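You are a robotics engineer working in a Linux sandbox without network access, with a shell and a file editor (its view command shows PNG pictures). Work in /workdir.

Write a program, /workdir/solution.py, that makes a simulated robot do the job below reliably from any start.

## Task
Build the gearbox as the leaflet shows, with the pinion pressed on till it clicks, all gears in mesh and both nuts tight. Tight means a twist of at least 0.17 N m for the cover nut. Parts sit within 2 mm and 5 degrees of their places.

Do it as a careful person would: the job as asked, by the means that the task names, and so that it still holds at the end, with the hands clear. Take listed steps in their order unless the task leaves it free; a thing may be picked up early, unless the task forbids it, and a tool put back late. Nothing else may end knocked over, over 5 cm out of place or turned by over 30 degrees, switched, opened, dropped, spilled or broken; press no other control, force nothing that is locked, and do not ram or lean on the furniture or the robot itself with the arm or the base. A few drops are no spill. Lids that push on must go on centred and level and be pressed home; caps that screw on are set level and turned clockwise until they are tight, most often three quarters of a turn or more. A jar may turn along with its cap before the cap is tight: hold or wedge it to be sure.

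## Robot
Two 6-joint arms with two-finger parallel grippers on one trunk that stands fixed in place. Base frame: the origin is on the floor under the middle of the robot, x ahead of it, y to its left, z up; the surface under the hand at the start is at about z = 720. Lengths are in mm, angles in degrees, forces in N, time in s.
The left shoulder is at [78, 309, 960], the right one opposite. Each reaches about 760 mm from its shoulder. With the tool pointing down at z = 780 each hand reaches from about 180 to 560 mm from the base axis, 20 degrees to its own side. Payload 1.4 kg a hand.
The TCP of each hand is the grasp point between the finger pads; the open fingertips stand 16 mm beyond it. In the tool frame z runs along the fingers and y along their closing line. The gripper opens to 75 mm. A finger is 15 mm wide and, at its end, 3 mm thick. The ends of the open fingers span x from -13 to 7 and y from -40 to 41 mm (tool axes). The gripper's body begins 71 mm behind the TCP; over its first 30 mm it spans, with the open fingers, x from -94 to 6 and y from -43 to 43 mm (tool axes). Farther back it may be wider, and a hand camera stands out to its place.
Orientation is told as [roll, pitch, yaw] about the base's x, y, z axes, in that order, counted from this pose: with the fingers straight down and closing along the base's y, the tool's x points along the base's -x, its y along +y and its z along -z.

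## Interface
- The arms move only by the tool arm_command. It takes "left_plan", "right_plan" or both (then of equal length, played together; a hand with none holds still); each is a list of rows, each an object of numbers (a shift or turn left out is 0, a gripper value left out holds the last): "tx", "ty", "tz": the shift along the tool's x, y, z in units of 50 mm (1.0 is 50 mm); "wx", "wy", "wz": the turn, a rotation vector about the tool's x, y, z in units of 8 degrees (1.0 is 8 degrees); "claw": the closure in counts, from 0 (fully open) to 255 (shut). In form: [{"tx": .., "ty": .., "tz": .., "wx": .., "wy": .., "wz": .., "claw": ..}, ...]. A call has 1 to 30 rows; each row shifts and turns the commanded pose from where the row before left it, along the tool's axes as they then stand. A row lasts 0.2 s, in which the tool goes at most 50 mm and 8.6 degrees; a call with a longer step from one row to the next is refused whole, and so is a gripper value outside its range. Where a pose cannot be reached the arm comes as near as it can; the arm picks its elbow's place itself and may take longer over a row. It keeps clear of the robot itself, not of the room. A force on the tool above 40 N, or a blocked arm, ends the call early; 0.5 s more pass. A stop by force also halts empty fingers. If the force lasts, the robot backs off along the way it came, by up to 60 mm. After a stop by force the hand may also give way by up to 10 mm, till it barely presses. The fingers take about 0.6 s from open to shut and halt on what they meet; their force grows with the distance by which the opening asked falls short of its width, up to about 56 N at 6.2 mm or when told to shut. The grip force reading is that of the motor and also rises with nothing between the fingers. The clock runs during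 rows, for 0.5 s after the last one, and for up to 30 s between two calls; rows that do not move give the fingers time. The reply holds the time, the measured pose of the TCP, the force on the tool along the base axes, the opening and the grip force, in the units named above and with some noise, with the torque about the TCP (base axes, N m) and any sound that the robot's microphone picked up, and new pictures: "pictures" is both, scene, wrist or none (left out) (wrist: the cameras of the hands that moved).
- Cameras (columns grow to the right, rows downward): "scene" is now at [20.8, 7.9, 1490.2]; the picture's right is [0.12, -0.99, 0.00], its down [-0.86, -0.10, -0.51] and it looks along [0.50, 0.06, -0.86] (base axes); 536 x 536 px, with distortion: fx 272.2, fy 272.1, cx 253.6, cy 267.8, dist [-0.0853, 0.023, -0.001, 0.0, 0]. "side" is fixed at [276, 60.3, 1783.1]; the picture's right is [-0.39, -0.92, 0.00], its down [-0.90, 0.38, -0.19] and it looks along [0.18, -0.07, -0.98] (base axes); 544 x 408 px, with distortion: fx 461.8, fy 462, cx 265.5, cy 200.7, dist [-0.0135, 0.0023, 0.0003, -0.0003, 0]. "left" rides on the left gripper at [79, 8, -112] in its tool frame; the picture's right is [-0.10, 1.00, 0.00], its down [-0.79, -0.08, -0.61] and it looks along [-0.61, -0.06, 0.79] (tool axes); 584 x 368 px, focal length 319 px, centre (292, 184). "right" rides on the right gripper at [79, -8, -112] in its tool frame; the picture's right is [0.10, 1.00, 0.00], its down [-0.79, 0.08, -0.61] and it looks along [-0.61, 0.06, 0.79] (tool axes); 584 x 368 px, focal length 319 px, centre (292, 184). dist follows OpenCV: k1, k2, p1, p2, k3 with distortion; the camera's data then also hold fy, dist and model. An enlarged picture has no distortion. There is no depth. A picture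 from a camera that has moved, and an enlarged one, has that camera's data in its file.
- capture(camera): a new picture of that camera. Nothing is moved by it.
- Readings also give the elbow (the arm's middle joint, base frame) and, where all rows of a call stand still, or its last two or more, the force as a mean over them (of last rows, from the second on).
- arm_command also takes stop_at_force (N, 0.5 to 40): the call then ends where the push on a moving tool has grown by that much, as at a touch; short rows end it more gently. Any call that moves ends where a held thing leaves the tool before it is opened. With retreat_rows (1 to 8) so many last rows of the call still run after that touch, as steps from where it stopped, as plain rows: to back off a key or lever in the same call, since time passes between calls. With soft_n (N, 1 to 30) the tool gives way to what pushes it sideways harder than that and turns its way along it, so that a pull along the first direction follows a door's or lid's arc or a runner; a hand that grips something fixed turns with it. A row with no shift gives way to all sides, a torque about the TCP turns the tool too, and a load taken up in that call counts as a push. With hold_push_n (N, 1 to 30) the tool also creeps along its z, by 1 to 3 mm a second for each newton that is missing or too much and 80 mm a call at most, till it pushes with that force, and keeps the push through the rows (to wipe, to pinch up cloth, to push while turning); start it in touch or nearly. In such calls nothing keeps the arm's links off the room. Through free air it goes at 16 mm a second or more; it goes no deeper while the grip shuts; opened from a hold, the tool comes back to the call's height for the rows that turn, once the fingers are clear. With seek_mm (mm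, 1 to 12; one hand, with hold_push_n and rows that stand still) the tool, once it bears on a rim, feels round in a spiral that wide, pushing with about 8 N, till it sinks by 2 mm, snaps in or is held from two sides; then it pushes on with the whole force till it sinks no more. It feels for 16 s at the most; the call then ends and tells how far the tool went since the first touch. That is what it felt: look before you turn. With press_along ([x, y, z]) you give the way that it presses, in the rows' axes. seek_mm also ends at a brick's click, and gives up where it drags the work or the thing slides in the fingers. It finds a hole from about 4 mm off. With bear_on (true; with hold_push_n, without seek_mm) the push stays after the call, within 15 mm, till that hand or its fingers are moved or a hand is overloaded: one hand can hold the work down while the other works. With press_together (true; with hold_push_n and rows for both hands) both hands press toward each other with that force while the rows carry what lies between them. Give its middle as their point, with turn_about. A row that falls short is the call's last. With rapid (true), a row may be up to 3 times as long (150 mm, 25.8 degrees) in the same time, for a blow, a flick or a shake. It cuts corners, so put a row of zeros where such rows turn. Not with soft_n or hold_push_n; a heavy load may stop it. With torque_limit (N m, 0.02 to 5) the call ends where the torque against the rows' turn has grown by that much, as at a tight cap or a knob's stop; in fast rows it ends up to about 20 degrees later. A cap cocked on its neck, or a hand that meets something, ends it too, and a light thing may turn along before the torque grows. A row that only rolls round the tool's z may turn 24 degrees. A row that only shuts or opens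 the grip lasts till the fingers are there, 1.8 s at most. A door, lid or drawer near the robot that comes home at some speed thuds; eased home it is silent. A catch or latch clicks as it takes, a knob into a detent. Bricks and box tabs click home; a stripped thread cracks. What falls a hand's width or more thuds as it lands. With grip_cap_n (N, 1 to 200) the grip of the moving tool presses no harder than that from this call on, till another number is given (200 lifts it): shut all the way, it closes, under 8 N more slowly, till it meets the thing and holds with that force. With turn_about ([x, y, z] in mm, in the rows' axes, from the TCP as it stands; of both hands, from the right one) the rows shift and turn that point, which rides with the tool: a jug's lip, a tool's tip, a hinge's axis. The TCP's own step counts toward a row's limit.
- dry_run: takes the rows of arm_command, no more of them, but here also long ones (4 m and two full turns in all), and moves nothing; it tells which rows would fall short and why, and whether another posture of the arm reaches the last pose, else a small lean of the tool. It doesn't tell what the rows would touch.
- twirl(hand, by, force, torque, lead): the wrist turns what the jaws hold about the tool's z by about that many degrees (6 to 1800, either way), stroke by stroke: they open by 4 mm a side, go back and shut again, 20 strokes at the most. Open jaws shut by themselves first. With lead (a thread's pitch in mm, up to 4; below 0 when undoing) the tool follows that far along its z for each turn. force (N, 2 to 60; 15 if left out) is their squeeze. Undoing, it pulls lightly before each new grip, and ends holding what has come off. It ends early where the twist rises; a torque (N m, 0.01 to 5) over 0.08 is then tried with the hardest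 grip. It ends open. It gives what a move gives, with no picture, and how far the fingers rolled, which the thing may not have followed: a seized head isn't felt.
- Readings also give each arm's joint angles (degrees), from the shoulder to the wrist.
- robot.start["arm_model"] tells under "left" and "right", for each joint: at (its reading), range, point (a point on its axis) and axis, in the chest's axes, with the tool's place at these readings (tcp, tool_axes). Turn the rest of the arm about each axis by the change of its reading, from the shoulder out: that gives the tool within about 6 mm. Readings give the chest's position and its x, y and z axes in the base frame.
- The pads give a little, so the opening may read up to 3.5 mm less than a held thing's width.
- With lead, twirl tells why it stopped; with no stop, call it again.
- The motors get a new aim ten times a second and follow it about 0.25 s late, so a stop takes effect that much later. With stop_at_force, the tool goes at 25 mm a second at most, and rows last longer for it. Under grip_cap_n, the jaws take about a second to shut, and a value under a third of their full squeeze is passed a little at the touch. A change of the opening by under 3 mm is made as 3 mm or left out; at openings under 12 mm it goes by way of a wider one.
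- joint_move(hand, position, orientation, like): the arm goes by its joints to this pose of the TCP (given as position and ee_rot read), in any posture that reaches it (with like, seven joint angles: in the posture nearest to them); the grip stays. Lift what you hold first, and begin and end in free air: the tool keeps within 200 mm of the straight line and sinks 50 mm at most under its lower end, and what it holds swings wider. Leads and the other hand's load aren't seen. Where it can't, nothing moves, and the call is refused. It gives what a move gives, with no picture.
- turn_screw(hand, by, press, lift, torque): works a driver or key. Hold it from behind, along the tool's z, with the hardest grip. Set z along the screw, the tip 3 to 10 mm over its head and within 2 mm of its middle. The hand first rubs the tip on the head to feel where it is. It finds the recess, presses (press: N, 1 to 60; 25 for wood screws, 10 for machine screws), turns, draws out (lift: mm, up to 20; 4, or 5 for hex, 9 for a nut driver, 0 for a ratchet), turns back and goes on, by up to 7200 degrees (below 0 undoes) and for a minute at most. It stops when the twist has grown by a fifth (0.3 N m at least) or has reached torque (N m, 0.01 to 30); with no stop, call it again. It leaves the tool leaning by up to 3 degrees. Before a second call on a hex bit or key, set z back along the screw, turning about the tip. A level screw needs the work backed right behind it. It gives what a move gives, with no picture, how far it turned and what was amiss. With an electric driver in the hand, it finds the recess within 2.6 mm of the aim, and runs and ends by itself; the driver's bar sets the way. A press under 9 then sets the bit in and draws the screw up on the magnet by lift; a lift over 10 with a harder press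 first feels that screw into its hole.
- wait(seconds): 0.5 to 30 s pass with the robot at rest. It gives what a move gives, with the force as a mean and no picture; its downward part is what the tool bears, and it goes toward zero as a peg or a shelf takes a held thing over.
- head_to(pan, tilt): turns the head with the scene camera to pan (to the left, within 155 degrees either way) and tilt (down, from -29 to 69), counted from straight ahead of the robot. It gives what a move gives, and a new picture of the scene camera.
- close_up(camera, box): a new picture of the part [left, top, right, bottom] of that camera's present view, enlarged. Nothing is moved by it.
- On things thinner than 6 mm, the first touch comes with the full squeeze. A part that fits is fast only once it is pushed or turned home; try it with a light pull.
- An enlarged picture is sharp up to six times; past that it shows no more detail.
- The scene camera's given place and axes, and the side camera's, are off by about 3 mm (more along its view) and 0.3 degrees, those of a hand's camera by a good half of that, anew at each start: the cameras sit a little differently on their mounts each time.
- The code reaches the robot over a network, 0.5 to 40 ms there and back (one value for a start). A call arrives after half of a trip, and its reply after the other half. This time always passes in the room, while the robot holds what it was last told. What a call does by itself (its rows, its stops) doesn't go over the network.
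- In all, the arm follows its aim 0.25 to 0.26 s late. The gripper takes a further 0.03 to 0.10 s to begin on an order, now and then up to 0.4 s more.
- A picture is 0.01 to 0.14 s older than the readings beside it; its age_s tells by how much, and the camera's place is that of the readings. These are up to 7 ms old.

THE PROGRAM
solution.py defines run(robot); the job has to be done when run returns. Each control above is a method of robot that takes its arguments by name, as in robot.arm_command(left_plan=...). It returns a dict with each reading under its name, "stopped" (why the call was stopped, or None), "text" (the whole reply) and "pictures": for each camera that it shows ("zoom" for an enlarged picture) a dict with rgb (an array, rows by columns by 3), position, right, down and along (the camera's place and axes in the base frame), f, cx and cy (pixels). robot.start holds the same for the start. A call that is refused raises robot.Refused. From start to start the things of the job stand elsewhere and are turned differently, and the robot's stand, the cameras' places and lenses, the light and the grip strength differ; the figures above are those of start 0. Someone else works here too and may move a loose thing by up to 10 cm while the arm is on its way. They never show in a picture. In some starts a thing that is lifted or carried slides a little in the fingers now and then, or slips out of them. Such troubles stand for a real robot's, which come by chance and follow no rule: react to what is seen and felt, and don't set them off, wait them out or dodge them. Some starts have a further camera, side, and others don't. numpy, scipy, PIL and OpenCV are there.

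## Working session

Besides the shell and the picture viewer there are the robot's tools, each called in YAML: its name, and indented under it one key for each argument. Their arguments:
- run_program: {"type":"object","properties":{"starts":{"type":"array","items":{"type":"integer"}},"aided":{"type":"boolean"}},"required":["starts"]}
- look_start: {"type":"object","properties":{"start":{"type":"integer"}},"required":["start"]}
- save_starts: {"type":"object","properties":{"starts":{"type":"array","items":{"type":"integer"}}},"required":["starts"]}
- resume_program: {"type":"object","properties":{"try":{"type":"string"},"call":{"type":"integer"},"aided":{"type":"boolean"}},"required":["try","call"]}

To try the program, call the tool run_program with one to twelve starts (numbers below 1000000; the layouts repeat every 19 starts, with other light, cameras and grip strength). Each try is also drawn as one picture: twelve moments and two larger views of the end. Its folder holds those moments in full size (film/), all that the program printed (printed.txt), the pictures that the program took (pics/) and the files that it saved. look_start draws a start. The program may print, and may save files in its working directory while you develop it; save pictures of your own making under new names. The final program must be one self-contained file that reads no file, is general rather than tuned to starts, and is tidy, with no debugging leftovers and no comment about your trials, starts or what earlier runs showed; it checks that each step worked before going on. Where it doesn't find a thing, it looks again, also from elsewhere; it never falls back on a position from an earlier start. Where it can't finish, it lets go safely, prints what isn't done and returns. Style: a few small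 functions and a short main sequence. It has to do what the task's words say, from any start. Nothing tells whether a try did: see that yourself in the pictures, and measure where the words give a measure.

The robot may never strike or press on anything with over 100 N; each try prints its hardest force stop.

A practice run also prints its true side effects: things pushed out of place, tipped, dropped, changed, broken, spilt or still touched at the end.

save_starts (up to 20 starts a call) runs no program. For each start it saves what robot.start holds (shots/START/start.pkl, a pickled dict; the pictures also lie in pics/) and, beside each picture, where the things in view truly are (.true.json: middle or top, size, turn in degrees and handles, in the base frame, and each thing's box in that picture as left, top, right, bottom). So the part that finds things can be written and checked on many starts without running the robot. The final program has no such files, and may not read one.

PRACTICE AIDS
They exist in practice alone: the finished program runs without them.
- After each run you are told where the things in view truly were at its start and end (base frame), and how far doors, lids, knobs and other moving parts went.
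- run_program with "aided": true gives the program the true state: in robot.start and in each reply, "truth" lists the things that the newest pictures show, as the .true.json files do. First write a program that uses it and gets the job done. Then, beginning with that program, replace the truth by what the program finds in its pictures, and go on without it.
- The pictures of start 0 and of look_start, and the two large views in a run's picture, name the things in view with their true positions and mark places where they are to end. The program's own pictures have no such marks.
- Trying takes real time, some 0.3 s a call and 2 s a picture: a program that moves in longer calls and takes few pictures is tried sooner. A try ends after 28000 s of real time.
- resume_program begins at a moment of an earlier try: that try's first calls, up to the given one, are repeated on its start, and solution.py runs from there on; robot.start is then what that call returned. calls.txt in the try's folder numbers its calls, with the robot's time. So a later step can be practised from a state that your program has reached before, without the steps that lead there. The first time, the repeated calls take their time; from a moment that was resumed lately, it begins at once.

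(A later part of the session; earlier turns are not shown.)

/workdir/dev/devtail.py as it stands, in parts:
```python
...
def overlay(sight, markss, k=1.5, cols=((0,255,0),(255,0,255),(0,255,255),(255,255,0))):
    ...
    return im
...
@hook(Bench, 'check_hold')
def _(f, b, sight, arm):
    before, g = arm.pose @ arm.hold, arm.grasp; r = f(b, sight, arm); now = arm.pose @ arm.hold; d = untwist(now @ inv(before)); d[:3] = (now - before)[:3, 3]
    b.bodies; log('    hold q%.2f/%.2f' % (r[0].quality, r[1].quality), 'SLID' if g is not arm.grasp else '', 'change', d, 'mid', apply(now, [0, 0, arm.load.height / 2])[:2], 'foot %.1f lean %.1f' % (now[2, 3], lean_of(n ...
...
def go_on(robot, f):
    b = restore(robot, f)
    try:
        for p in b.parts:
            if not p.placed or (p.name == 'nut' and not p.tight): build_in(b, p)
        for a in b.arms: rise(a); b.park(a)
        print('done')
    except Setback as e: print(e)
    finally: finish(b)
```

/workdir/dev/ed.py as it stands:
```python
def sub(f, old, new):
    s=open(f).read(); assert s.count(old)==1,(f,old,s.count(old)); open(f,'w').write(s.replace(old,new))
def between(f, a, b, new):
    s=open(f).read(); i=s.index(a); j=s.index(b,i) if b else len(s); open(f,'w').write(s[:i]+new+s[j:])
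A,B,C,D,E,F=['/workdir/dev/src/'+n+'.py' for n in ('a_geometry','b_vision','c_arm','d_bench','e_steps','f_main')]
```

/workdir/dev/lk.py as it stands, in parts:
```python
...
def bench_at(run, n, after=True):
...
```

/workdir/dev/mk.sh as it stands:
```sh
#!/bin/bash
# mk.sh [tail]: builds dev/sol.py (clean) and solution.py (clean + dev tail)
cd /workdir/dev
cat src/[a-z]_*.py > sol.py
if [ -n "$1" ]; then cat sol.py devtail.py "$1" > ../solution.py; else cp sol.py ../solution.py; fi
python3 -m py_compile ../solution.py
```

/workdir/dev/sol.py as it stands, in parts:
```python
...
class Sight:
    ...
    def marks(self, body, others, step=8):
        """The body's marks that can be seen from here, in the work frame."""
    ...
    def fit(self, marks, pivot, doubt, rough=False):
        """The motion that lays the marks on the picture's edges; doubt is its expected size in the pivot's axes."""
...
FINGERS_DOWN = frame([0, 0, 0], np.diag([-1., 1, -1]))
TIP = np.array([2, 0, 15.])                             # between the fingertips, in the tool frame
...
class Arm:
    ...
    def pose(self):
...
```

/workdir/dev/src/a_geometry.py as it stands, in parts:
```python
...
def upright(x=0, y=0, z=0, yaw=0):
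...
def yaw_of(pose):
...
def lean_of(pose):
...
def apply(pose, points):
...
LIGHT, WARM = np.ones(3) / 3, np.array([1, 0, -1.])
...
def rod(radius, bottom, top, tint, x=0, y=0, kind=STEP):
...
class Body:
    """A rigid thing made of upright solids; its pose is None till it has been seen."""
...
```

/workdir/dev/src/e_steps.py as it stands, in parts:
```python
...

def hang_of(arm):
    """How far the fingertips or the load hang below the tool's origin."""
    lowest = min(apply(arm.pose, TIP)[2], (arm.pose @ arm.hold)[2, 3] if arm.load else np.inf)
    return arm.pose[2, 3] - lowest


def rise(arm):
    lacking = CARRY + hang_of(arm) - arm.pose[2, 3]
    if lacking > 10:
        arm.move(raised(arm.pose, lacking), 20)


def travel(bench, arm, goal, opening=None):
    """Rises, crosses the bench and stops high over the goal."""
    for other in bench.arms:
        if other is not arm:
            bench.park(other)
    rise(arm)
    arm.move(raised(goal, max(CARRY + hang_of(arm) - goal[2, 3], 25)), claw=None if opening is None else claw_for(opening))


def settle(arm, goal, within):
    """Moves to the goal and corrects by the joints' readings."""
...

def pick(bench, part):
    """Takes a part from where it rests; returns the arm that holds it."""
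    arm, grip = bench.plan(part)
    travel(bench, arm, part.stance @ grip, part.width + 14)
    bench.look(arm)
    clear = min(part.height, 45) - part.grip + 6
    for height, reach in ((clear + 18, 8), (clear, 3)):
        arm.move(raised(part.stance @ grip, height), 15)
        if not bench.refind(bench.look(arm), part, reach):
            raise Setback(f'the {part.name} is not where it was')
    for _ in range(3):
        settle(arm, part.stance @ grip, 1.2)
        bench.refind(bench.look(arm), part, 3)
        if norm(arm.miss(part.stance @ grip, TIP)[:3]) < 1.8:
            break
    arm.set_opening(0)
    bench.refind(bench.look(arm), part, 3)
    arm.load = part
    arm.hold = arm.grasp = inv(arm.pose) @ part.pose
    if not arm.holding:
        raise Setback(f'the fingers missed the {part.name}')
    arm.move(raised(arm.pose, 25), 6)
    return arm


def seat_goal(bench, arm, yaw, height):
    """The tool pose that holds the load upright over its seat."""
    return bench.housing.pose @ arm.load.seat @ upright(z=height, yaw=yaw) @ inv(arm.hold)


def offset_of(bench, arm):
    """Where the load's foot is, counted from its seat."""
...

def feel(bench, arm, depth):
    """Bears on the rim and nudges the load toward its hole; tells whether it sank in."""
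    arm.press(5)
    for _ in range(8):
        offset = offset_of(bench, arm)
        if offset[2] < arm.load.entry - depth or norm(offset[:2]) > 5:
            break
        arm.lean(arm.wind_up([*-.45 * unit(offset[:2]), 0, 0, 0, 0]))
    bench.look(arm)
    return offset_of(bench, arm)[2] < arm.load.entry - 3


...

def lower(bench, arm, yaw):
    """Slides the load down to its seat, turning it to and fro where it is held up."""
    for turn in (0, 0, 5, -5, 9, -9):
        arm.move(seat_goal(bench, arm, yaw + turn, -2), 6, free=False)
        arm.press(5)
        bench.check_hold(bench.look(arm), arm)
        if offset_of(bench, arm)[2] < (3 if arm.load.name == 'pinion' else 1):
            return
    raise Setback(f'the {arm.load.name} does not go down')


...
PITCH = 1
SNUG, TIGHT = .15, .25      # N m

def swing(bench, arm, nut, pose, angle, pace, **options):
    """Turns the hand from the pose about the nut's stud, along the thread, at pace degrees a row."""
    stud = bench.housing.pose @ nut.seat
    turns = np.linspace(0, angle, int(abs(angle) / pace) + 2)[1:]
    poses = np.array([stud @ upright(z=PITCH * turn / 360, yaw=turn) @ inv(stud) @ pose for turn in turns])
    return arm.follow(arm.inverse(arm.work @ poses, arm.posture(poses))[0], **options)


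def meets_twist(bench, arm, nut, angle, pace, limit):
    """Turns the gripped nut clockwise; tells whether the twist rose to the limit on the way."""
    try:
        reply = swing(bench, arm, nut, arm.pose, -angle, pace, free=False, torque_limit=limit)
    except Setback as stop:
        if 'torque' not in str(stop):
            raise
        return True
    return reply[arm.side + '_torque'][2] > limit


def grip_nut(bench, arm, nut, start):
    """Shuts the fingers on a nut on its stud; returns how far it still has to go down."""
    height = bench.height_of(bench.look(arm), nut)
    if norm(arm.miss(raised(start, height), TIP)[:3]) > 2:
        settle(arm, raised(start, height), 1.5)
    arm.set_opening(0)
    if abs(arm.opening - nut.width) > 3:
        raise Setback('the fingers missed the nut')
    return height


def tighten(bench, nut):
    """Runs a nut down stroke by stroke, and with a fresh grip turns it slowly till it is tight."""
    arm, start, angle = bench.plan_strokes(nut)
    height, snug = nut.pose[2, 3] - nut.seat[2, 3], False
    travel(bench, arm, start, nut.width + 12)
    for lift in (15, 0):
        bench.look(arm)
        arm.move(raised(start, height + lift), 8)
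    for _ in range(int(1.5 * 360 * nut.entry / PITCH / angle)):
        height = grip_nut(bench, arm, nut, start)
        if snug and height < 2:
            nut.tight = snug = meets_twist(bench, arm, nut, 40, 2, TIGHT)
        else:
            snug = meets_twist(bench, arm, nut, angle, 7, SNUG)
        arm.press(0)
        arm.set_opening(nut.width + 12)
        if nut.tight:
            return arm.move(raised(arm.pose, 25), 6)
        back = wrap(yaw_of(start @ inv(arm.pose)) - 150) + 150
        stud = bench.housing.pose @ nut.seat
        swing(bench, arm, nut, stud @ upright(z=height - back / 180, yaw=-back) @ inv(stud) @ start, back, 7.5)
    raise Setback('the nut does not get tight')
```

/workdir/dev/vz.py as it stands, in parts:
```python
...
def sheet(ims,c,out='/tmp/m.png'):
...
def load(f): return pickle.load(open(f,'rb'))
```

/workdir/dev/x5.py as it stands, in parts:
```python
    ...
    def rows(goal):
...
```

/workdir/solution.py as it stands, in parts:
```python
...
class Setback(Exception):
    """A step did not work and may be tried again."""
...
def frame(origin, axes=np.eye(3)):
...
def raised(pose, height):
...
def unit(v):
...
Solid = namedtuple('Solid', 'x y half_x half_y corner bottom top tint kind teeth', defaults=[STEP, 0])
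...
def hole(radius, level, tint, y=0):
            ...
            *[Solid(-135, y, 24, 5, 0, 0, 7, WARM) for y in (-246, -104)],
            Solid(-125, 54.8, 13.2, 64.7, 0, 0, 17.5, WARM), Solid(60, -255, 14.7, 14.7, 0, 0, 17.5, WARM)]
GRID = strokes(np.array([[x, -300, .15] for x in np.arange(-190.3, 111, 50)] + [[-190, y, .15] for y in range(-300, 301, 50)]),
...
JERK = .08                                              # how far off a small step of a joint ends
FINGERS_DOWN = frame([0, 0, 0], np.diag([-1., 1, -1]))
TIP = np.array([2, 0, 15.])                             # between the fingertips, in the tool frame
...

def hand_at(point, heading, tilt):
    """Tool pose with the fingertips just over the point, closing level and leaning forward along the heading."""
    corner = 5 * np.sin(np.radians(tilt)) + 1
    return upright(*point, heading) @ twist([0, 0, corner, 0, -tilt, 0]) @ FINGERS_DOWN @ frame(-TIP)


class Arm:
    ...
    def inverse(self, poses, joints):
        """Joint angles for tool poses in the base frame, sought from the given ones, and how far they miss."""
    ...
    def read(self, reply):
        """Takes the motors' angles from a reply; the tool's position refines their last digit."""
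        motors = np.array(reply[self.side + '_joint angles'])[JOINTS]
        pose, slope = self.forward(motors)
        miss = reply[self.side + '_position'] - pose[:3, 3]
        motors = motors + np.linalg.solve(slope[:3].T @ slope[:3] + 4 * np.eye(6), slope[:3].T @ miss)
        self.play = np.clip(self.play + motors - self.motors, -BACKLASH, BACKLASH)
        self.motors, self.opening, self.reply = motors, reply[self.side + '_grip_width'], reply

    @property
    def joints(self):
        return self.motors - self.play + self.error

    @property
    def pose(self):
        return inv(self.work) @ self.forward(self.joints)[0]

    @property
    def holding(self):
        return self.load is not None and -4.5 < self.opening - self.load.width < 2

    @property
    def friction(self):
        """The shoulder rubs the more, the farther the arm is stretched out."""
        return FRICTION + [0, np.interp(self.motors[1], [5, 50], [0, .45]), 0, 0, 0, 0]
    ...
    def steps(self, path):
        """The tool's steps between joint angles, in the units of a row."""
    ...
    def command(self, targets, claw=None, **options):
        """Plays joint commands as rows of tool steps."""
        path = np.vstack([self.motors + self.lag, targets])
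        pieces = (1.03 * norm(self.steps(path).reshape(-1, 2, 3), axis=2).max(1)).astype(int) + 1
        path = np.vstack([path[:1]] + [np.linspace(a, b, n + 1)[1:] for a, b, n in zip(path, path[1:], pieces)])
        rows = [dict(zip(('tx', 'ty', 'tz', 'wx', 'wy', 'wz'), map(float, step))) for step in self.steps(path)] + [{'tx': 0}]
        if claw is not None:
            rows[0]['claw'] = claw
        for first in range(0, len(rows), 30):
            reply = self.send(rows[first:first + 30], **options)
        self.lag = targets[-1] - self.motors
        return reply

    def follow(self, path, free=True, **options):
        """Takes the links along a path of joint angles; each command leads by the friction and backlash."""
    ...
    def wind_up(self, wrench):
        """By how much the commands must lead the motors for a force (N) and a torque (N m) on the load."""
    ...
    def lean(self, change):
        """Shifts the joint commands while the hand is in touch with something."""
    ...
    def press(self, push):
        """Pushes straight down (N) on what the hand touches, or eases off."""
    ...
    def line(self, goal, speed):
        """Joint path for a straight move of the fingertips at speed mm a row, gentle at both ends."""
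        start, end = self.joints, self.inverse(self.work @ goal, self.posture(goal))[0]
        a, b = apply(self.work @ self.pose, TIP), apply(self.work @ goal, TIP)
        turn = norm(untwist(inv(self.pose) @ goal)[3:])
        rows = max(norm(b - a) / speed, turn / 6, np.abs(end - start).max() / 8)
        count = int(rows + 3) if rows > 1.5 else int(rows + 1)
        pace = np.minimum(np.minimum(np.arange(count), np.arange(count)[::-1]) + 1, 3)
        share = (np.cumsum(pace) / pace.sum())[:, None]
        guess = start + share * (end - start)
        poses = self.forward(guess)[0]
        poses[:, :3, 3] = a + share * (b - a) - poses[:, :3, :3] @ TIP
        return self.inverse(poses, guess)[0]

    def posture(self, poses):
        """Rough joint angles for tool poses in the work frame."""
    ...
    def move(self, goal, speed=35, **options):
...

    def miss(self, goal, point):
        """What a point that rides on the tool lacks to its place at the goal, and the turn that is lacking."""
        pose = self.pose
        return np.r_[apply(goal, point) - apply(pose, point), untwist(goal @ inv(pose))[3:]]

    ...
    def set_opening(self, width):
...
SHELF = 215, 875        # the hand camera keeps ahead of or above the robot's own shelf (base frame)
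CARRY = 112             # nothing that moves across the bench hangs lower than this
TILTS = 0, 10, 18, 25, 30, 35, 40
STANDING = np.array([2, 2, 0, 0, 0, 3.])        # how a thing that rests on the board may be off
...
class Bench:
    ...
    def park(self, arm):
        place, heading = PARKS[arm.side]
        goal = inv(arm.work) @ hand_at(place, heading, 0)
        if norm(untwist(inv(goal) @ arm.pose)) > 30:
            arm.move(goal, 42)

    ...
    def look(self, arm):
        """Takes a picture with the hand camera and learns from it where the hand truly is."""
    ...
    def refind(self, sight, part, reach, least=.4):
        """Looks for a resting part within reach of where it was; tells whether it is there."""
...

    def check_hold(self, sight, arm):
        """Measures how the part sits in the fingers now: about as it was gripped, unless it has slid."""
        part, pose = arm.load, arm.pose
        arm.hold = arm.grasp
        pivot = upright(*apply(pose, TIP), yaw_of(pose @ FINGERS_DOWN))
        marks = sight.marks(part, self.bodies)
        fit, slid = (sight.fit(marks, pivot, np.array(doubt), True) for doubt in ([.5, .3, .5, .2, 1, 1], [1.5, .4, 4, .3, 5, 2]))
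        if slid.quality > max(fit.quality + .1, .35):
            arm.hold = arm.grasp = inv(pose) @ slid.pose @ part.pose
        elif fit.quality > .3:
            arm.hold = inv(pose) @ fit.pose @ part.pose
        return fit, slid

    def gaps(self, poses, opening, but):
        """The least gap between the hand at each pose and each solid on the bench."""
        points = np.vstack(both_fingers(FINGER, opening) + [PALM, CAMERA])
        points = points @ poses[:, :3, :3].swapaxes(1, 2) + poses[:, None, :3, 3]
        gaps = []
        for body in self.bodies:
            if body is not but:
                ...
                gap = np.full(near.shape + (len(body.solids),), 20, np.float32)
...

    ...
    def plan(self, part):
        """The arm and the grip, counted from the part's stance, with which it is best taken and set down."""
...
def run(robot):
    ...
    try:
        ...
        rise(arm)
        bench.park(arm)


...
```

```bash
cd /workdir/dev; cat > u9.py <<'E'
import sys,glob; sys.path.insert(0,'/workdir/dev')
from lk import *
np.set_printoptions(precision=1,suppress=True,linewidth=200)
for run in sys.argv[1:]:
  calls={c[0]:c for c in pickle.load(open('/workdir/runs/%s/calls.pkl'%run,'rb'))}
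  for f in sorted(glob.glob('/workdir/runs/%s/lk/[0-9]*.pkl'%run)):
    n=int(f.split('/')[-1][:-4]); b,a,s,_=bench_at(run,n)
    if not a.load: continue
    p=a.load; T=calls[n][3].get('truth',[]); now=a.pose@a.grasp
    o=np.round(b.work[:3,3]/1); h=[t for t in T if 'housing' in t['name']]
    if h: o=np.array(h[0]['centre'][:2]+[740])
    t=[t for t in T if p.name.split()[-1] in t['name'] and 'foot_top_z' in t]
    if not t: continue
    t=min(t,key=lambda t:norm(np.array(t['centre'])-o-now[:3,3]))
    piv=upright(*apply(a.pose,TIP),yaw_of(a.pose@FINGERS_DOWN)); a.hold=a.grasp
    m=s.marks(p,b.bodies); out=[]
    for d in ([.5,.3,.5,.2,1,1],[.3,.3,3,.2,1,1],[1.5,.4,4,.3,5,2]):
        ft=s.fit(m,piv,np.array(d),True); q=ft.pose@now; out.append('%.2f %s %.0f'%(ft.quality,((q-now)[:3,3]@piv[:3,:3])[[0,2]],lean_of(q)))
    e=np.array(t['centre'])-o-apply(now,[0,0,p.height/2])
    print('%-6s %d z%.0f true-grasp %s tilt %s |'%(p.name[:6],n,now[2,3],e@piv[:3,:3],t['tilt']),' | '.join(out))
E
python3 u9.py 016_start12
```

```text
pinion 21 z110 true-grasp [-0.2 -0.   0.4] tilt 0 | 0.47 [0.1 0. ] 0 | 0.46 [-0.   0.1] 0 | 0.67 [-0.2 -1.4] 6
pinion 23 z55 true-grasp [ 0.3 -0.1  0. ] tilt 1 | 0.68 [0.  0.1] 1 | 0.68 [-0.   0.2] 1 | 0.72 [-0.2  0.8] 4
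pinion 26 z36 true-grasp [-0.3  0.1  0.7] tilt 1 | 0.68 [-0.1  0. ] 0 | 0.69 [0. 0.] 0 | 0.75 [-0.1  0.7] 2
pinion 29 z36 true-grasp [-0.5 -0.1  0.7] tilt 1 | 0.69 [-0.1  0.1] 0 | 0.69 [0.  0.1] 0 | 0.74 [-0.   0.6] 2
axle   65 z118 true-grasp [-0.7  0.1  0.1] tilt 1 | 0.78 [-0.3 -0.1] 0 | 0.79 [-0.2 -0.3] 0 | 0.81 [-0.2 -0.6] 0
axle   67 z45 true-grasp [-0.4  0.2  0.6] tilt 1 | 0.90 [-0.3 -0.1] 0 | 0.87 [-0.2 -0.3] 0 | 0.83 [-2.3 -1.5] 3
axle   70 z24 true-grasp [-0.5  0.7  0.3] tilt 0 | 0.77 [ 0.1 -0. ] 0 | 0.77 [ 0.1 -0.1] 0 | 0.73 [ 1.3 -0.1] 1
axle   73 z24 true-grasp [-0.5  0.5  0.4] tilt 0 | 0.81 [ 0.1 -0. ] 0 | 0.81 [ 0.1 -0.1] 0 | 0.75 [ 1.3 -0.2] 1
axle   110 z118 true-grasp [0.  0.  0.5] tilt 0 | 0.85 [-0.2 -0.1] 0 | 0.84 [-0.2 -0.2] 0 | 0.85 [-0.2 -0.2] 0
axle   112 z51 true-grasp [-0.1  0.3 -0.1] tilt 1 | 0.86 [-0.7 -0.1] 1 | 0.86 [-0.7 -0.3] 1 | 0.88 [-0.6 -0.7] 1
axle   115 z28 true-grasp [ 0.1  0.  -0.3] tilt 1 | 0.82 [-0.1  0. ] 0 | 0.82 [-0.1  0. ] 0 | 0.94 [-0.9 -0.3] 1
axle   118 z24 true-grasp [0.  0.  0.2] tilt 1 | 0.85 [-0.  0.] 1 | 0.85 [-0.  0.] 1 | 0.82 [-0.3 -0.2] 0
axle   137 z112 true-grasp [-0.3  0.2 -0.4] tilt 0 | 0.75 [-0.6 -0.1] 1 | 0.75 [-0.4 -0.3] 1 | 0.76 [-0.  -1.2] 0
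axle   139 z55 true-grasp [ 0.  -0.5  0.1] tilt 0 | 0.87 [-0.6 -0.1] 0 | 0.87 [-0.5 -0.3] 0 | 0.88 [-0.4 -0.5] 1
axle   142 z37 true-grasp [ 0.  -0.4 -0.4] tilt 1 | 0.80 [ 0. -0.] 0 | 0.79 [ 0.  -0.1] 0 | 0.72 [ 1.5 -0.8] 2
axle   145 z24 true-grasp [-0.1 -0.4  0.2] tilt 1 | 0.00 [0. 0.] 1 | 0.00 [0. 0.] 1 | 0.00 [0. 0.] 1
white  172 z111 true-grasp [-0.7  0.2  0.4] tilt 0 | 0.61 [-0.3  0.3] 0 | 0.61 [-0.2  0.3] 0 | 0.62 [-0.7  0.9] 0
white  174 z85 true-grasp [-0.2  0.6 -0.2] tilt 1 | 0.62 [-0.2  0.3] 1 | 0.62 [-0.2  0.3] 1 | 0.63 [-1.   1.1] 2
white  178 z70 true-grasp [-0.2 -0.6  0.2] tilt 1 | 0.65 [-0.3  0.3] 1 | 0.65 [-0.2  0.3] 1 | 0.66 [-0.9  1.1] 1
white  181 z36 true-grasp [-0.1  0.3  0.7] tilt 0 | 0.68 [-0.2  0.2] 0 | 0.67 [-0.1  0.2] 0 | 0.69 [-0.9  1.2] 0
yellow 201 z111 true-grasp [ 0.3 -0.1  0.1] tilt 1 | 0.55 [-0.1  0.1] 1 | 0.55 [-0.2  0.2] 1 | 0.56 [-1.   1.2] 1
yellow 203 z89 true-grasp [-0.3  0.1  0.6] tilt 0 | 0.58 [-0.2  0.3] 0 | 0.58 [-0.2  0.4] 0 | 0.59 [-1.1  1.4] 1
yellow 206 z68 true-grasp [-0.5  0.   0.6] tilt 1 | 0.57 [-0.3  0.4] 1 | 0.57 [-0.3  0.5] 1 | 0.59 [-1.4  1.8] 1
yellow 209 z43 true-grasp [-0.5 -0.3  0.8] tilt 0 | 0.58 [0.  0.2] 0 | 0.58 [-0.1  0.5] 0 | 0.59 [-1.2  1.8] 0
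red ge 232 z115 true-grasp [-0.3  0.   0.9] tilt 0 | 0.57 [-0.2  0.2] 0 | 0.57 [-0.1  0.2] 0 | 0.58 [-0.5  0.5] 0
red ge 234 z91 true-grasp [-0.3  0.5 -0. ] tilt 0 | 0.58 [-0.3  0.3] 0 | 0.58 [-0.3  0.3] 0 | 0.59 [-0.8  0.8] 1
red ge 237 z66 true-grasp [-0.2  0.4  0.8] tilt 0 | 0.58 [-0.2  0.2] 0 | 0.58 [-0.2  0.2] 0 | 0.58 [-0.7  0.5] 1
red ge 240 z50 true-grasp [ 0.4  0.5 -5. ] tilt 1 | 0.61 [-0.1  0.3] 1 | 0.61 [-0.1  0.4] 1 | 0.62 [-0.6  0.8] 0
blue g 263 z112 true-grasp [-0.3 -0.3  0.2] tilt 0 | 0.68 [-0.4  0.3] 0 | 0.68 [-0.3  0.3] 0 | 0.69 [-0.6  0.5] 0
blue g 265 z65 true-grasp [ 0.3  0.  -0. ] tilt 1 | 0.68 [-0.3  0.3] 0 | 0.68 [-0.3  0.3] 0 | 0.68 [-0.5  0.4] 0
blue g 268 z42 true-grasp [ 0.  -0.2  0.3] tilt 0 | 0.72 [-0.2  0.4] 0 | 0.72 [-0.2  0.5] 0 | 0.72 [-0.4  0.7] 0
blue g 271 z41 true-grasp [ 0.1 -0.1  0.3] tilt 1 | 0.71 [-0.3  0.3] 0 | 0.71 [-0.3  0.4] 0 | 0.72 [-0.5  0.6] 0
pillar 290 z114 true-grasp [-0.1  0.5  0. ] tilt 1 | 0.56 [-0.1 -0.2] 1 | 0.57 [ 0.1 -0.6] 1 | 0.69 [ 0.9 -2.2] 1
pillar 292 z95 true-grasp [-0.1  0.3  0.5] tilt 0 | 0.62 [-0.2  0.1] 1 | 0.62 [-0.3  0.3] 1 | 0.70 [ 0.6 -1.4] 1
pillar 295 z80 true-grasp [-0.6 -0.   0.5] tilt 1 | 0.71 [-0.2  0.1] 0 | 0.72 [ 0.1 -0.4] 0 | 0.76 [ 0.3 -0.9] 1
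pillar 298 z34 true-grasp [-0.2  0.2  0.7] tilt 1 | 0.75 [-0.1  0.2] 0 | 0.76 [-0.2  0.6] 0 | 0.74 [-3.   4.8] 7
pillar 320 z112 true-grasp [-3.4  0.1 -0.2] tilt 0 | 0.74 [-2.2 -1.3] 1 | 0.82 [-0.9 -3.4] 1 | 0.84 [-1.1 -3.2] 2
pillar 322 z97 true-grasp [-3.3 -0.4 -0.1] tilt 1 | 0.78 [-2.2 -1.4] 0 | 0.75 [-0.9 -3.3] 1 | 0.83 [-1.7 -2.5] 1
pillar 325 z79 true-grasp [-3.7 -0.5  0.6] tilt 1 | 0.75 [-2.2 -1.3] 0 | 0.79 [-1.  -3.3] 1 | 0.69 [-5.9  3. ] 10
pillar 328 z34 true-grasp [-3.5 -0.2  0.7] tilt 2 | 0.78 [-1.7 -1.2] 1 | 0.80 [-0.7 -3. ] 0 | 0.86 [-1.4 -2.4] 0
cover  347 z118 true-grasp [-0.2 -0.5 -0.5] tilt 0 | 0.57 [0.1 0. ] 0 | 0.57 [0. 0.] 0 | 0.57 [ 0.5 -0.3] 1
cover  349 z103 true-grasp [-0.2 -0.3 -0.3] tilt 0 | 0.59 [-0.  0.] 0 | 0.59 [-0.  0.] 0 | 0.59 [ 0.6 -0.5] 0
cover  352 z86 true-grasp [-0.4 -0.7  0.6] tilt 1 | 0.59 [0.  0.3] 1 | 0.59 [-0.   0.3] 1 | 0.59 [ 0.7 -0.3] 1
cover  355 z75 true-grasp [-0.2  0.   0.1] tilt 0 | 0.59 [0.1 0.2] 0 | 0.59 [0.  0.2] 0 | 0.59 [ 2.3 -1.5] 1
```

```bash
cd /workdir/dev; sed -n '/^\[30[3-9]/,/^\[33[0-2]/p' ../runs/016_start12/dev.log | cut -c1-190 | sed 's/want.*mm/mm/' | head -48; python3 - <<'E'
import pickle
for c in pickle.load(open('/workdir/runs/016_start12/calls.pkl','rb')):
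    if 305<c[0]<323 and c[3].get('truth'): print(c[0],c[1],[(t['centre'],t['tilt']) for t in c[3]['truth'] if 'pillar' in t['name'] and t['centre'][1]<0], c[3].get('right_position'))
E
```

```text
[303 466] move n13 mm [ 1.69 -0.19 -2.45] 
[304 469] move n10 mm [0.5  1.51 1.17] 
[305 469] look r q0.91 sd0.31 corr [-0.33  0.88  1.79  0.3  -0.25 -0.07] tip [ -44.71 -259.59  114.86]
[306 471] move n6 mm [ 0.6  -2.46 -0.35] 
[307 471] look r q0.89 sd0.25 corr [ 0.2   0.44 -0.07  0.14  0.   -0.01] tip [ -44.08 -264.12   66.46]
    refind pillar q0.71 [ -44.95 -262.16   -0.      0.13]
[308 473] move n2 mm [-2.29  1.54 -0.2 ] 
[309 473] look r q0.92 sd0.23 corr [-0.41 -0.22 -0.19  0.01  0.05 -0.04] tip [ -47.78 -260.83   48.46]
    refind pillar q0.73 [ -45.04 -262.03   -0.      0.14]
[310 475] move n6 mm [ 1.46 -0.48 -0.14] 
[311 476] move n1 mm [-2.18  0.39 -1.3 ] 
[312 477] move n1 mm [0.42 0.11 1.47] 
[313 478] move n1 mm [-0.04 -0.48 -0.35] 
[314 478] look r q0.93 sd0.20 corr [ 0.05  0.02  0.03 -0.07 -0.05  0.15] tip [ -45.07 -262.54   27.54]
[315 479] open 0 -> 12.6 51.9 
[316 479] look r q0.93 sd0.20 corr [-0.05  0.02  0.04 -0.01  0.01 -0.07] tip [ -45.33 -262.83   27.17]
    refind pillar q0.65 [ -41.51 -262.4    -0.      0.21]
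[317 481] move n7 mm [-0.53 -0.44 -0.11] 
-- offer
[318 483] move n7 mm [ 0.68 -0.18  1.07] 
[319 487] move n15 mm [ 0.54 -0.26 -0.1 ] 
[320 487] look r q0.89 sd0.22 corr [ 1.22 -0.48 -1.23 -0.1   0.01 -0.16] tip [   1.14 -103.47  138.85] load [  1.66 -99.59 111.69   0.24   0.03  75.  ]
    hold q0.74 change [-0.43 -2.12 -1.28 -1.09  0.19  0.04] sd [0.32 0.14 0.39 0.19 0.37 0.99]
-- offer -> 75.14434277986865
[320 487] STATE offered
-- enter
[321 489] move n4 mm [-0.08 -0.28  0.35] 
[322 489] look r q0.90 sd0.21 corr [-0.08 -0.02 -0.03  0.    0.01  0.14] tip [  -0.42 -101.58  123.73] load [ -0.17 -99.46  95.31  -0.18   0.13  75.17]
    hold q0.78 change [-0.   -0.01 -0.13  0.02 -0.01  0.  ] sd [0.32 0.15 0.36 0.19 0.39 0.99]
[323 491] move n6 mm [1.14 0.63 1.28] lag [-0.39  0.88  0.57 -0.26 -0.68 -0.04] 
-- feel
[324 492] press 5 at [ -0.19 -99.36  77.27  -0.1    0.31  74.88] F[0.6, 0.9, 0.4] T[0.02, 0.0, -0.02] 
[325 492] look r q0.90 sd0.19 corr [-0.09  1.28  0.13  0.16 -0.04  0.07] tip [  -0.45 -100.15  105.96] load [ -0.26 -98.    77.41   0.     0.18  74.95]
-- feel -> True
-- lower
[326 495] move n10 mm [0.44 2.2  2.01] lag [-0.37  1.02  0.57 -0.36 -0.16 -0.56] 
[327 496] press 5 at [  0.11 -96.63  32.04   0.32  -0.46  75.08] F[1.8, 0.0, 6.4] T[-0.02, 0.02, -0.01] 
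[328 496] look r q0.87 sd0.14 corr [ 0.02 -0.46  0.26 -0.    0.02 -0.05] tip [ -0.19 -99.53  60.83] load [  0.13 -97.09  32.3    0.33  -0.44  75.03]
    hold q0.78 change [ 0.15  0.43  0.29  0.53 -0.1  -0.04] sd [0.34 0.15 0.38 0.18 0.5  0.99]
-- release
[329 498] press 0 at [  0.81 -96.34  33.29   0.7   -1.02  74.97] F[-0.1, 0.4, 0.2] T[0.0, -0.05, -0.01] 
[330 499] open 21 -> 20.6 0.1 
306 arm_command [([352.0, -272.0, 760.0], 0)] [351.8, -274.7, 821.1]
307 capture [([352.0, -272.0, 760.0], 0)] None
308 arm_command [([352.0, -272.0, 760.0], 0)] [348.5, -269.5, 803.3]
309 capture [([352.0, -272.0, 760.0], 0)] None
310 arm_command [([352.0, -272.0, 760.0], 0)] [352.6, -272.9, 782.4]
311 arm_command [([352.0, -272.0, 760.0], 0)] [349.0, -271.6, 781.1]
312 arm_command [([352.0, -272.0, 760.0], 0)] [351.5, -271.9, 784.0]
313 arm_command [([352.0, -272.0, 760.0], 0)] [351.0, -273.0, 782.2]
314 capture [([352.0, -272.0, 760.0], 0)] None
315 arm_command [([352.0, -273.0, 761.0], 0)] [350.8, -273.2, 781.8]
316 capture [([352.0, -273.0, 761.0], 0)] None
317 arm_command [([351.0, -273.0, 785.0], 0)] [350.4, -273.4, 806.8]
318 arm_command [([352.0, -273.0, 874.0], 0)] [351.3, -273.8, 895.3]
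319 arm_command [([398.0, -113.0, 872.0], 0)] [396.8, -114.8, 894.2]
320 capture [([398.0, -113.0, 872.0], 0)] None
321 arm_command [([397.0, -111.0, 857.0], 1)] [395.2, -113.0, 879.1]
322 capture [([397.0, -111.0, 857.0], 1)] None
```

```bash
cd /workdir/dev; python3 - <<'E'
import sys; sys.path.insert(0,'/workdir/dev')
from lk import *
ims=[]
for run,n in (('016_start12',320),('025_start12',361),('025_start12',552),('025_start12',554)):
    b,a,s,_=bench_at(run,n)
    pegs=Body('p',[rod(2.5,0,12,WARM,-45,y) for y in (262,-262)],np.eye(4))
    ims.append(overlay(s,[s.marks(pegs,[])],1.1))
sheet(ims,2)
E
```

```text
(no output)
```

View /tmp/m.png

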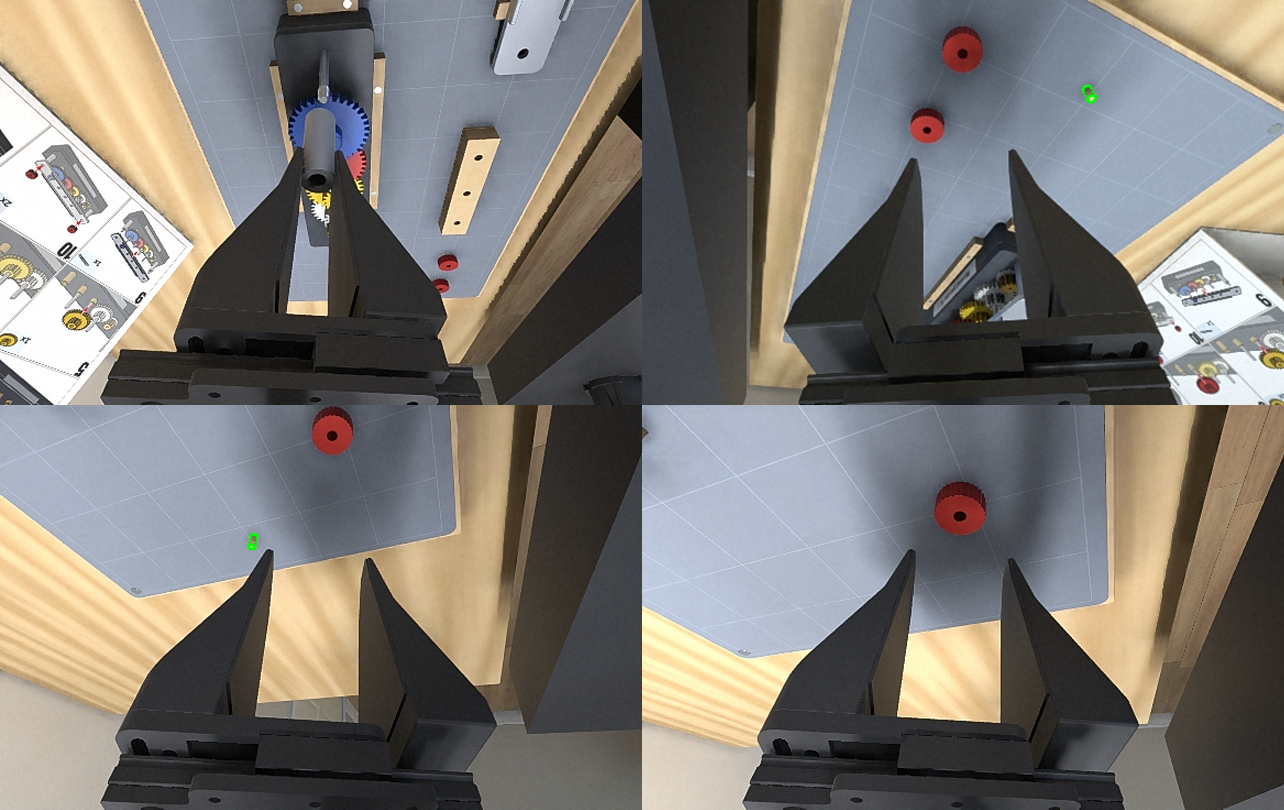

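```bash
cd /workdir/dev; python3 - <<'E'
import sys; sys.path.insert(0,'/workdir/dev')
from ed import *
sub(A,"            Solid(-125, 54.8,","            *[rod(2.5, 0, 12, WARM, -45, y) for y in (-262, 262)],\n            Solid(-125, 54.8,")
sub(C,"pieces = (1.03 * norm(self.steps(path).reshape(-1, 2, 3), axis=2).max(1)).astype(int) + 1",
      "longest = 2.9 if options.get('rapid') else .97\n        pieces = (norm(self.steps(path).reshape(-1, 2, 3), axis=2).max(1) / longest).astype(int) + 1")
between(C,"        count = int(rows + 3)","        guess = start","        share = ramp(rows)[:, None]\n")
sub(C,"def hand_at(",'''def ramp(rows):
    """The share of a move that is done after each row, gentle at both ends; at full pace it would take so many rows."""
    count = np.arange(int(rows + 3) if rows > 1.5 else int(rows + 1))
    pace = np.minimum(np.minimum(count, count[::-1]) + 1, 3)
    return np.cumsum(pace) / pace.sum()


def hand_at(''')
sub(C,"at speed mm a row, gentle at both ends.","at speed mm a row.")
sub(C,"    def miss(self",'''    def rise(self):
        """Lifts the fingertips and the load above all that stands on the bench."""
        lacking = CARRY + self.hang - self.pose[2, 3]
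        if lacking > 10:
            self.move(raised(self.pose, lacking), 20)

    def miss(self''')
sub(C,"    @property\n    def friction(self):",'''    @property
    def hang(self):
        """How far the fingertips or the load hang below the tool's origin."""
        lowest = min(apply(self.pose, TIP)[2], (self.pose @ self.hold)[2, 3] if self.load else np.inf)
        return self.pose[2, 3] - lowest

    @property
    def friction(self):''')
sub(D,"CARRY = 112             # nothing that moves across the bench hangs lower than this\n","")
sub(C,"FINGERS_DOWN = ","CARRY = 112                                             # nothing crosses the bench lower than this\nFINGERS_DOWN = ")
sub(D,"            arm.move(goal, 42)","            arm.rise()\n            arm.move(goal, 42)")
between(E,"def hang_of(","def travel(","")
sub(E,"    rise(arm)\n    arm.move(raised(goal, max(CARRY + hang_of(arm)","    arm.rise()\n    arm.move(raised(goal, max(CARRY + arm.hang")
sub(F,"        rise(arm)\n    if not any","        arm.rise()\n    if not any")
sub(F,"        rise(arm)\n        bench.park(arm)","        bench.park(arm)")
sub('devtail.py',"rise(a); b.park(a)","b.park(a)")
between(D,"    def check_hold(","    def gaps(",'''    def check_hold(self, sight, arm, doubt=(.4, .3, 2, .2, 1, 1)):
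        """Measures how the part sits in the fingers now: about as it was gripped, unless it has slid far."""
        part, pose = arm.load, arm.pose
        arm.hold = arm.grasp
        pivot = upright(*apply(pose, TIP), yaw_of(pose @ FINGERS_DOWN))
        marks = sight.marks(part, self.bodies)
        fit, slid = (sight.fit(marks, pivot, np.array(spread), True) for spread in (doubt, [3, .4, 5, .3, 6, 3]))
        if fit.quality < .4 and slid.quality > max(fit.quality + .2, .45):
            arm.hold = arm.grasp = inv(pose) @ slid.pose @ part.pose
        elif fit.quality > .3:
            arm.hold = inv(pose) @ fit.pose @ part.pose
        return fit, slid

''')
between(E,"def pick(","def seat_goal(",'''def pick(bench, part):
    """Takes a part from where it rests; returns the arm that holds it."""
    arm, grip = bench.plan(part)
    travel(bench, arm, part.stance @ grip, part.width + 14)
    bench.look(arm)
    clear, places = min(part.height, 45) - part.grip + 6, []
    for height, reach in ((clear + 18, 8), (clear, 3), (0, 3), (0, 3), (0, 3)):
        if height:
            arm.move(raised(part.stance @ grip, height), 15)
        else:
            settle(arm, part.stance @ grip, 1.2)
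        if bench.refind(bench.look(arm), part, reach):
            places.append(part.pose[:3, 3].copy())
        elif height:
            raise Setback(f'the {part.name} is not where it was')
        part.pose[:3, 3] = np.median(places[:3], 0)
        if norm(arm.miss(part.stance @ grip, TIP)[:3]) < 1.8:
            break
    arm.set_opening(0)
    sight = bench.look(arm)
    arm.load, arm.grasp = part, inv(arm.pose) @ part.pose
    arm.hold = arm.grasp = frame([0, -apply(arm.grasp, [0, 0, part.grip])[1], 0]) @ arm.grasp
    if not arm.holding:
        raise Setback(f'the fingers missed the {part.name}')
    bench.check_hold(sight, arm, (.4, .3, .2, .2, .5, 4))
    arm.grasp = arm.hold
    arm.move(raised(arm.pose, 25), 6)
    return arm


''')
between(E,"def feel(","def lower(",'''def feel(bench, arm):
    """Bears on the rim and nudges the load toward its hole; tells whether it sank in."""
    started = arm.load.entry - (1 if arm.load.name == 'nut' else 3)
    arm.press(5)
    for _ in range(8):
        offset = offset_of(bench, arm)
        if offset[2] < started - FLEX or norm(offset[:2]) > 5:
            break
        arm.lean(arm.wind_up([*-.45 * unit(offset[:2]), 0, 0, 0, 0]))
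    bench.look(arm)
    return offset_of(bench, arm)[2] < started


def enter(bench, arm, yaw):
    """Starts the load on its pin or in its hole. The camera judges distance least well, so later tries vary it."""
    part = arm.load
    for farther in (0, 0, 2, -4, 6, -8, 4):
        arm.grasp = frame(farther * unit(TIP - arm.mount[:3, 3])) @ arm.grasp
        for _ in range(3):
            arm.move(seat_goal(bench, arm, yaw, part.entry + 7), 8)
            bench.check_hold(bench.look(arm), arm)
            if norm(offset_of(bench, arm) - [0, 0, part.entry + 7]) < 5:
                break
        for _ in range(3):
            arm.move(seat_goal(bench, arm, yaw, part.entry - 3), 3, free=False)
            if offset_of(bench, arm)[2] < part.entry + 1:
                break
        if norm(offset_of(bench, arm)[:2]) < 4 and feel(bench, arm):
            return
        arm.press(0)
    part.failed.append(yaw_of(arm.pose @ FINGERS_DOWN))
    raise Setback(f'the {part.name} does not find its hole')


''')
sub(E,"def travel(","FLEX = 1.5      # how much deeper than the truth the joints read while the hand bears on something\n\n\ndef travel(")
between(E,"def swing(","def grip_nut(",'''def swing(bench, arm, nut, pose, angle, pace, **options):
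    """Turns the hand from the pose about the nut's stud, along the thread, at pace degrees a row."""
    stud = bench.housing.pose @ nut.seat
    turns = angle * ramp(abs(angle) / pace)
    poses = np.array([stud @ upright(z=PITCH * turn / 360, yaw=turn) @ inv(stud) @ pose for turn in turns])
    return arm.follow(arm.inverse(arm.work @ poses, arm.posture(poses))[0], rapid=pace > 8, **options)


def meets_twist(bench, arm, nut, angle, pace, limit):
    """Turns the gripped nut clockwise; tells whether the twist rose to the limit on the way."""
    try:
        reply = swing(bench, arm, nut, arm.pose, -angle, pace, free=False, torque_limit=limit)
    except Setback as stop:
        if 'torque' not in str(stop):
            raise
        return True
    return reply[arm.side + '_torque'][2] > limit


''')
sub(E,"snug = meets_twist(bench, arm, nut, angle, 7, SNUG)\n        arm.press(0)\n","snug = meets_twist(bench, arm, nut, angle, 14, SNUG)\n")
sub(E,"@ start, back, 7.5)","@ start, back, 15)")
sub(E,"TIP)[:3]) > 2:\n        settle(arm, raised(start, height), 1.5)","TIP)[:3]) > 2.7:\n        settle(arm, raised(start, height), 2)")
sub(E,"        arm.set_opening(nut.width + 12)\n        if nut.tight:","        arm.set_opening(nut.width + 12)\n        if nut.tight:")
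sub('devtail.py',"def _(f, b, sight, arm):\n    before, g = arm.pose @ arm.hold, arm.grasp; r = f(b, sight, arm);","def _(f, b, sight, arm, *a):\n    before, g = arm.pose @ arm.hold, arm.grasp; r = f(b, sight, arm, *a);")
E
./mk.sh x0.py; cat src/e_steps.py | sed -n 1,60p; python3 - <<'E'
import ast,builtins
src=open('/workdir/solution.py').read(); t=ast.parse(src)
names={n.id for n in ast.walk(t) if isinstance(n,ast.Name) and isinstance(n.ctx,ast.Load)}
defs={n.id for n in ast.walk(t) if isinstance(n,ast.Name) and not isinstance(n.ctx,ast.Load)}|{n.name for n in ast.walk(t) if isinstance(n,(ast.FunctionDef,ast.ClassDef))}|{n.arg for n in ast.walk(t) if isinstance(n,ast.arg)}|{(a.asname or a.name) for n in ast.walk(t) if isinstance(n,(ast.Import,ast.ImportFrom)) for a in n.names}|{n.name for n in ast.walk(t) if isinstance(n,ast.ExceptHandler)}|set(dir(builtins))
print(names-defs)
E
```

```text
# ---------------------------------------------------------------- taking and setting down

FLEX = 1.5      # how much deeper than the truth the joints read while the hand bears on something


def travel(bench, arm, goal, opening=None):
    """Rises, crosses the bench and stops high over the goal."""
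    for other in bench.arms:
        if other is not arm:
            bench.park(other)
    arm.rise()
    arm.move(raised(goal, max(CARRY + arm.hang - goal[2, 3], 25)), claw=None if opening is None else claw_for(opening))


def settle(arm, goal, within):
    """Moves to the goal and corrects by the joints' readings."""
    arm.move(goal, 6)
    for _ in range(4):
        if norm(arm.miss(goal, TIP)[:3]) < within:
            break
        arm.trim(goal, TIP, np.array([1, 1, 1, .7, .7, .7]))


def pick(bench, part):
    """Takes a part from where it rests; returns the arm that holds it."""
    arm, grip = bench.plan(part)
    travel(bench, arm, part.stance @ grip, part.width + 14)
    bench.look(arm)
    clear, places = min(part.height, 45) - part.grip + 6, []
    for height, reach in ((clear + 18, 8), (clear, 3), (0, 3), (0, 3), (0, 3)):
        if height:
            arm.move(raised(part.stance @ grip, height), 15)
        else:
            settle(arm, part.stance @ grip, 1.2)
        if bench.refind(bench.look(arm), part, reach):
            places.append(part.pose[:3, 3].copy())
        elif height:
            raise Setback(f'the {part.name} is not where it was')
        part.pose[:3, 3] = np.median(places[:3], 0)
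        if norm(arm.miss(part.stance @ grip, TIP)[:3]) < 1.8:
            break
    arm.set_opening(0)
    sight = bench.look(arm)
    arm.load, arm.grasp = part, inv(arm.pose) @ part.pose
    arm.hold = arm.grasp = frame([0, -apply(arm.grasp, [0, 0, part.grip])[1], 0]) @ arm.grasp
    if not arm.holding:
        raise Setback(f'the fingers missed the {part.name}')
    bench.check_hold(sight, arm, (.4, .3, .2, .2, .5, 4))
    arm.grasp = arm.hold
    arm.move(raised(arm.pose, 25), 6)
    return arm


def seat_goal(bench, arm, yaw, height):
    """The tool pose that holds the load upright over its seat."""
    return bench.housing.pose @ arm.load.seat @ upright(z=height, yaw=yaw) @ inv(arm.hold)


def offset_of(bench, arm):
    """Where the load's foot is, counted from its seat."""
set()
```

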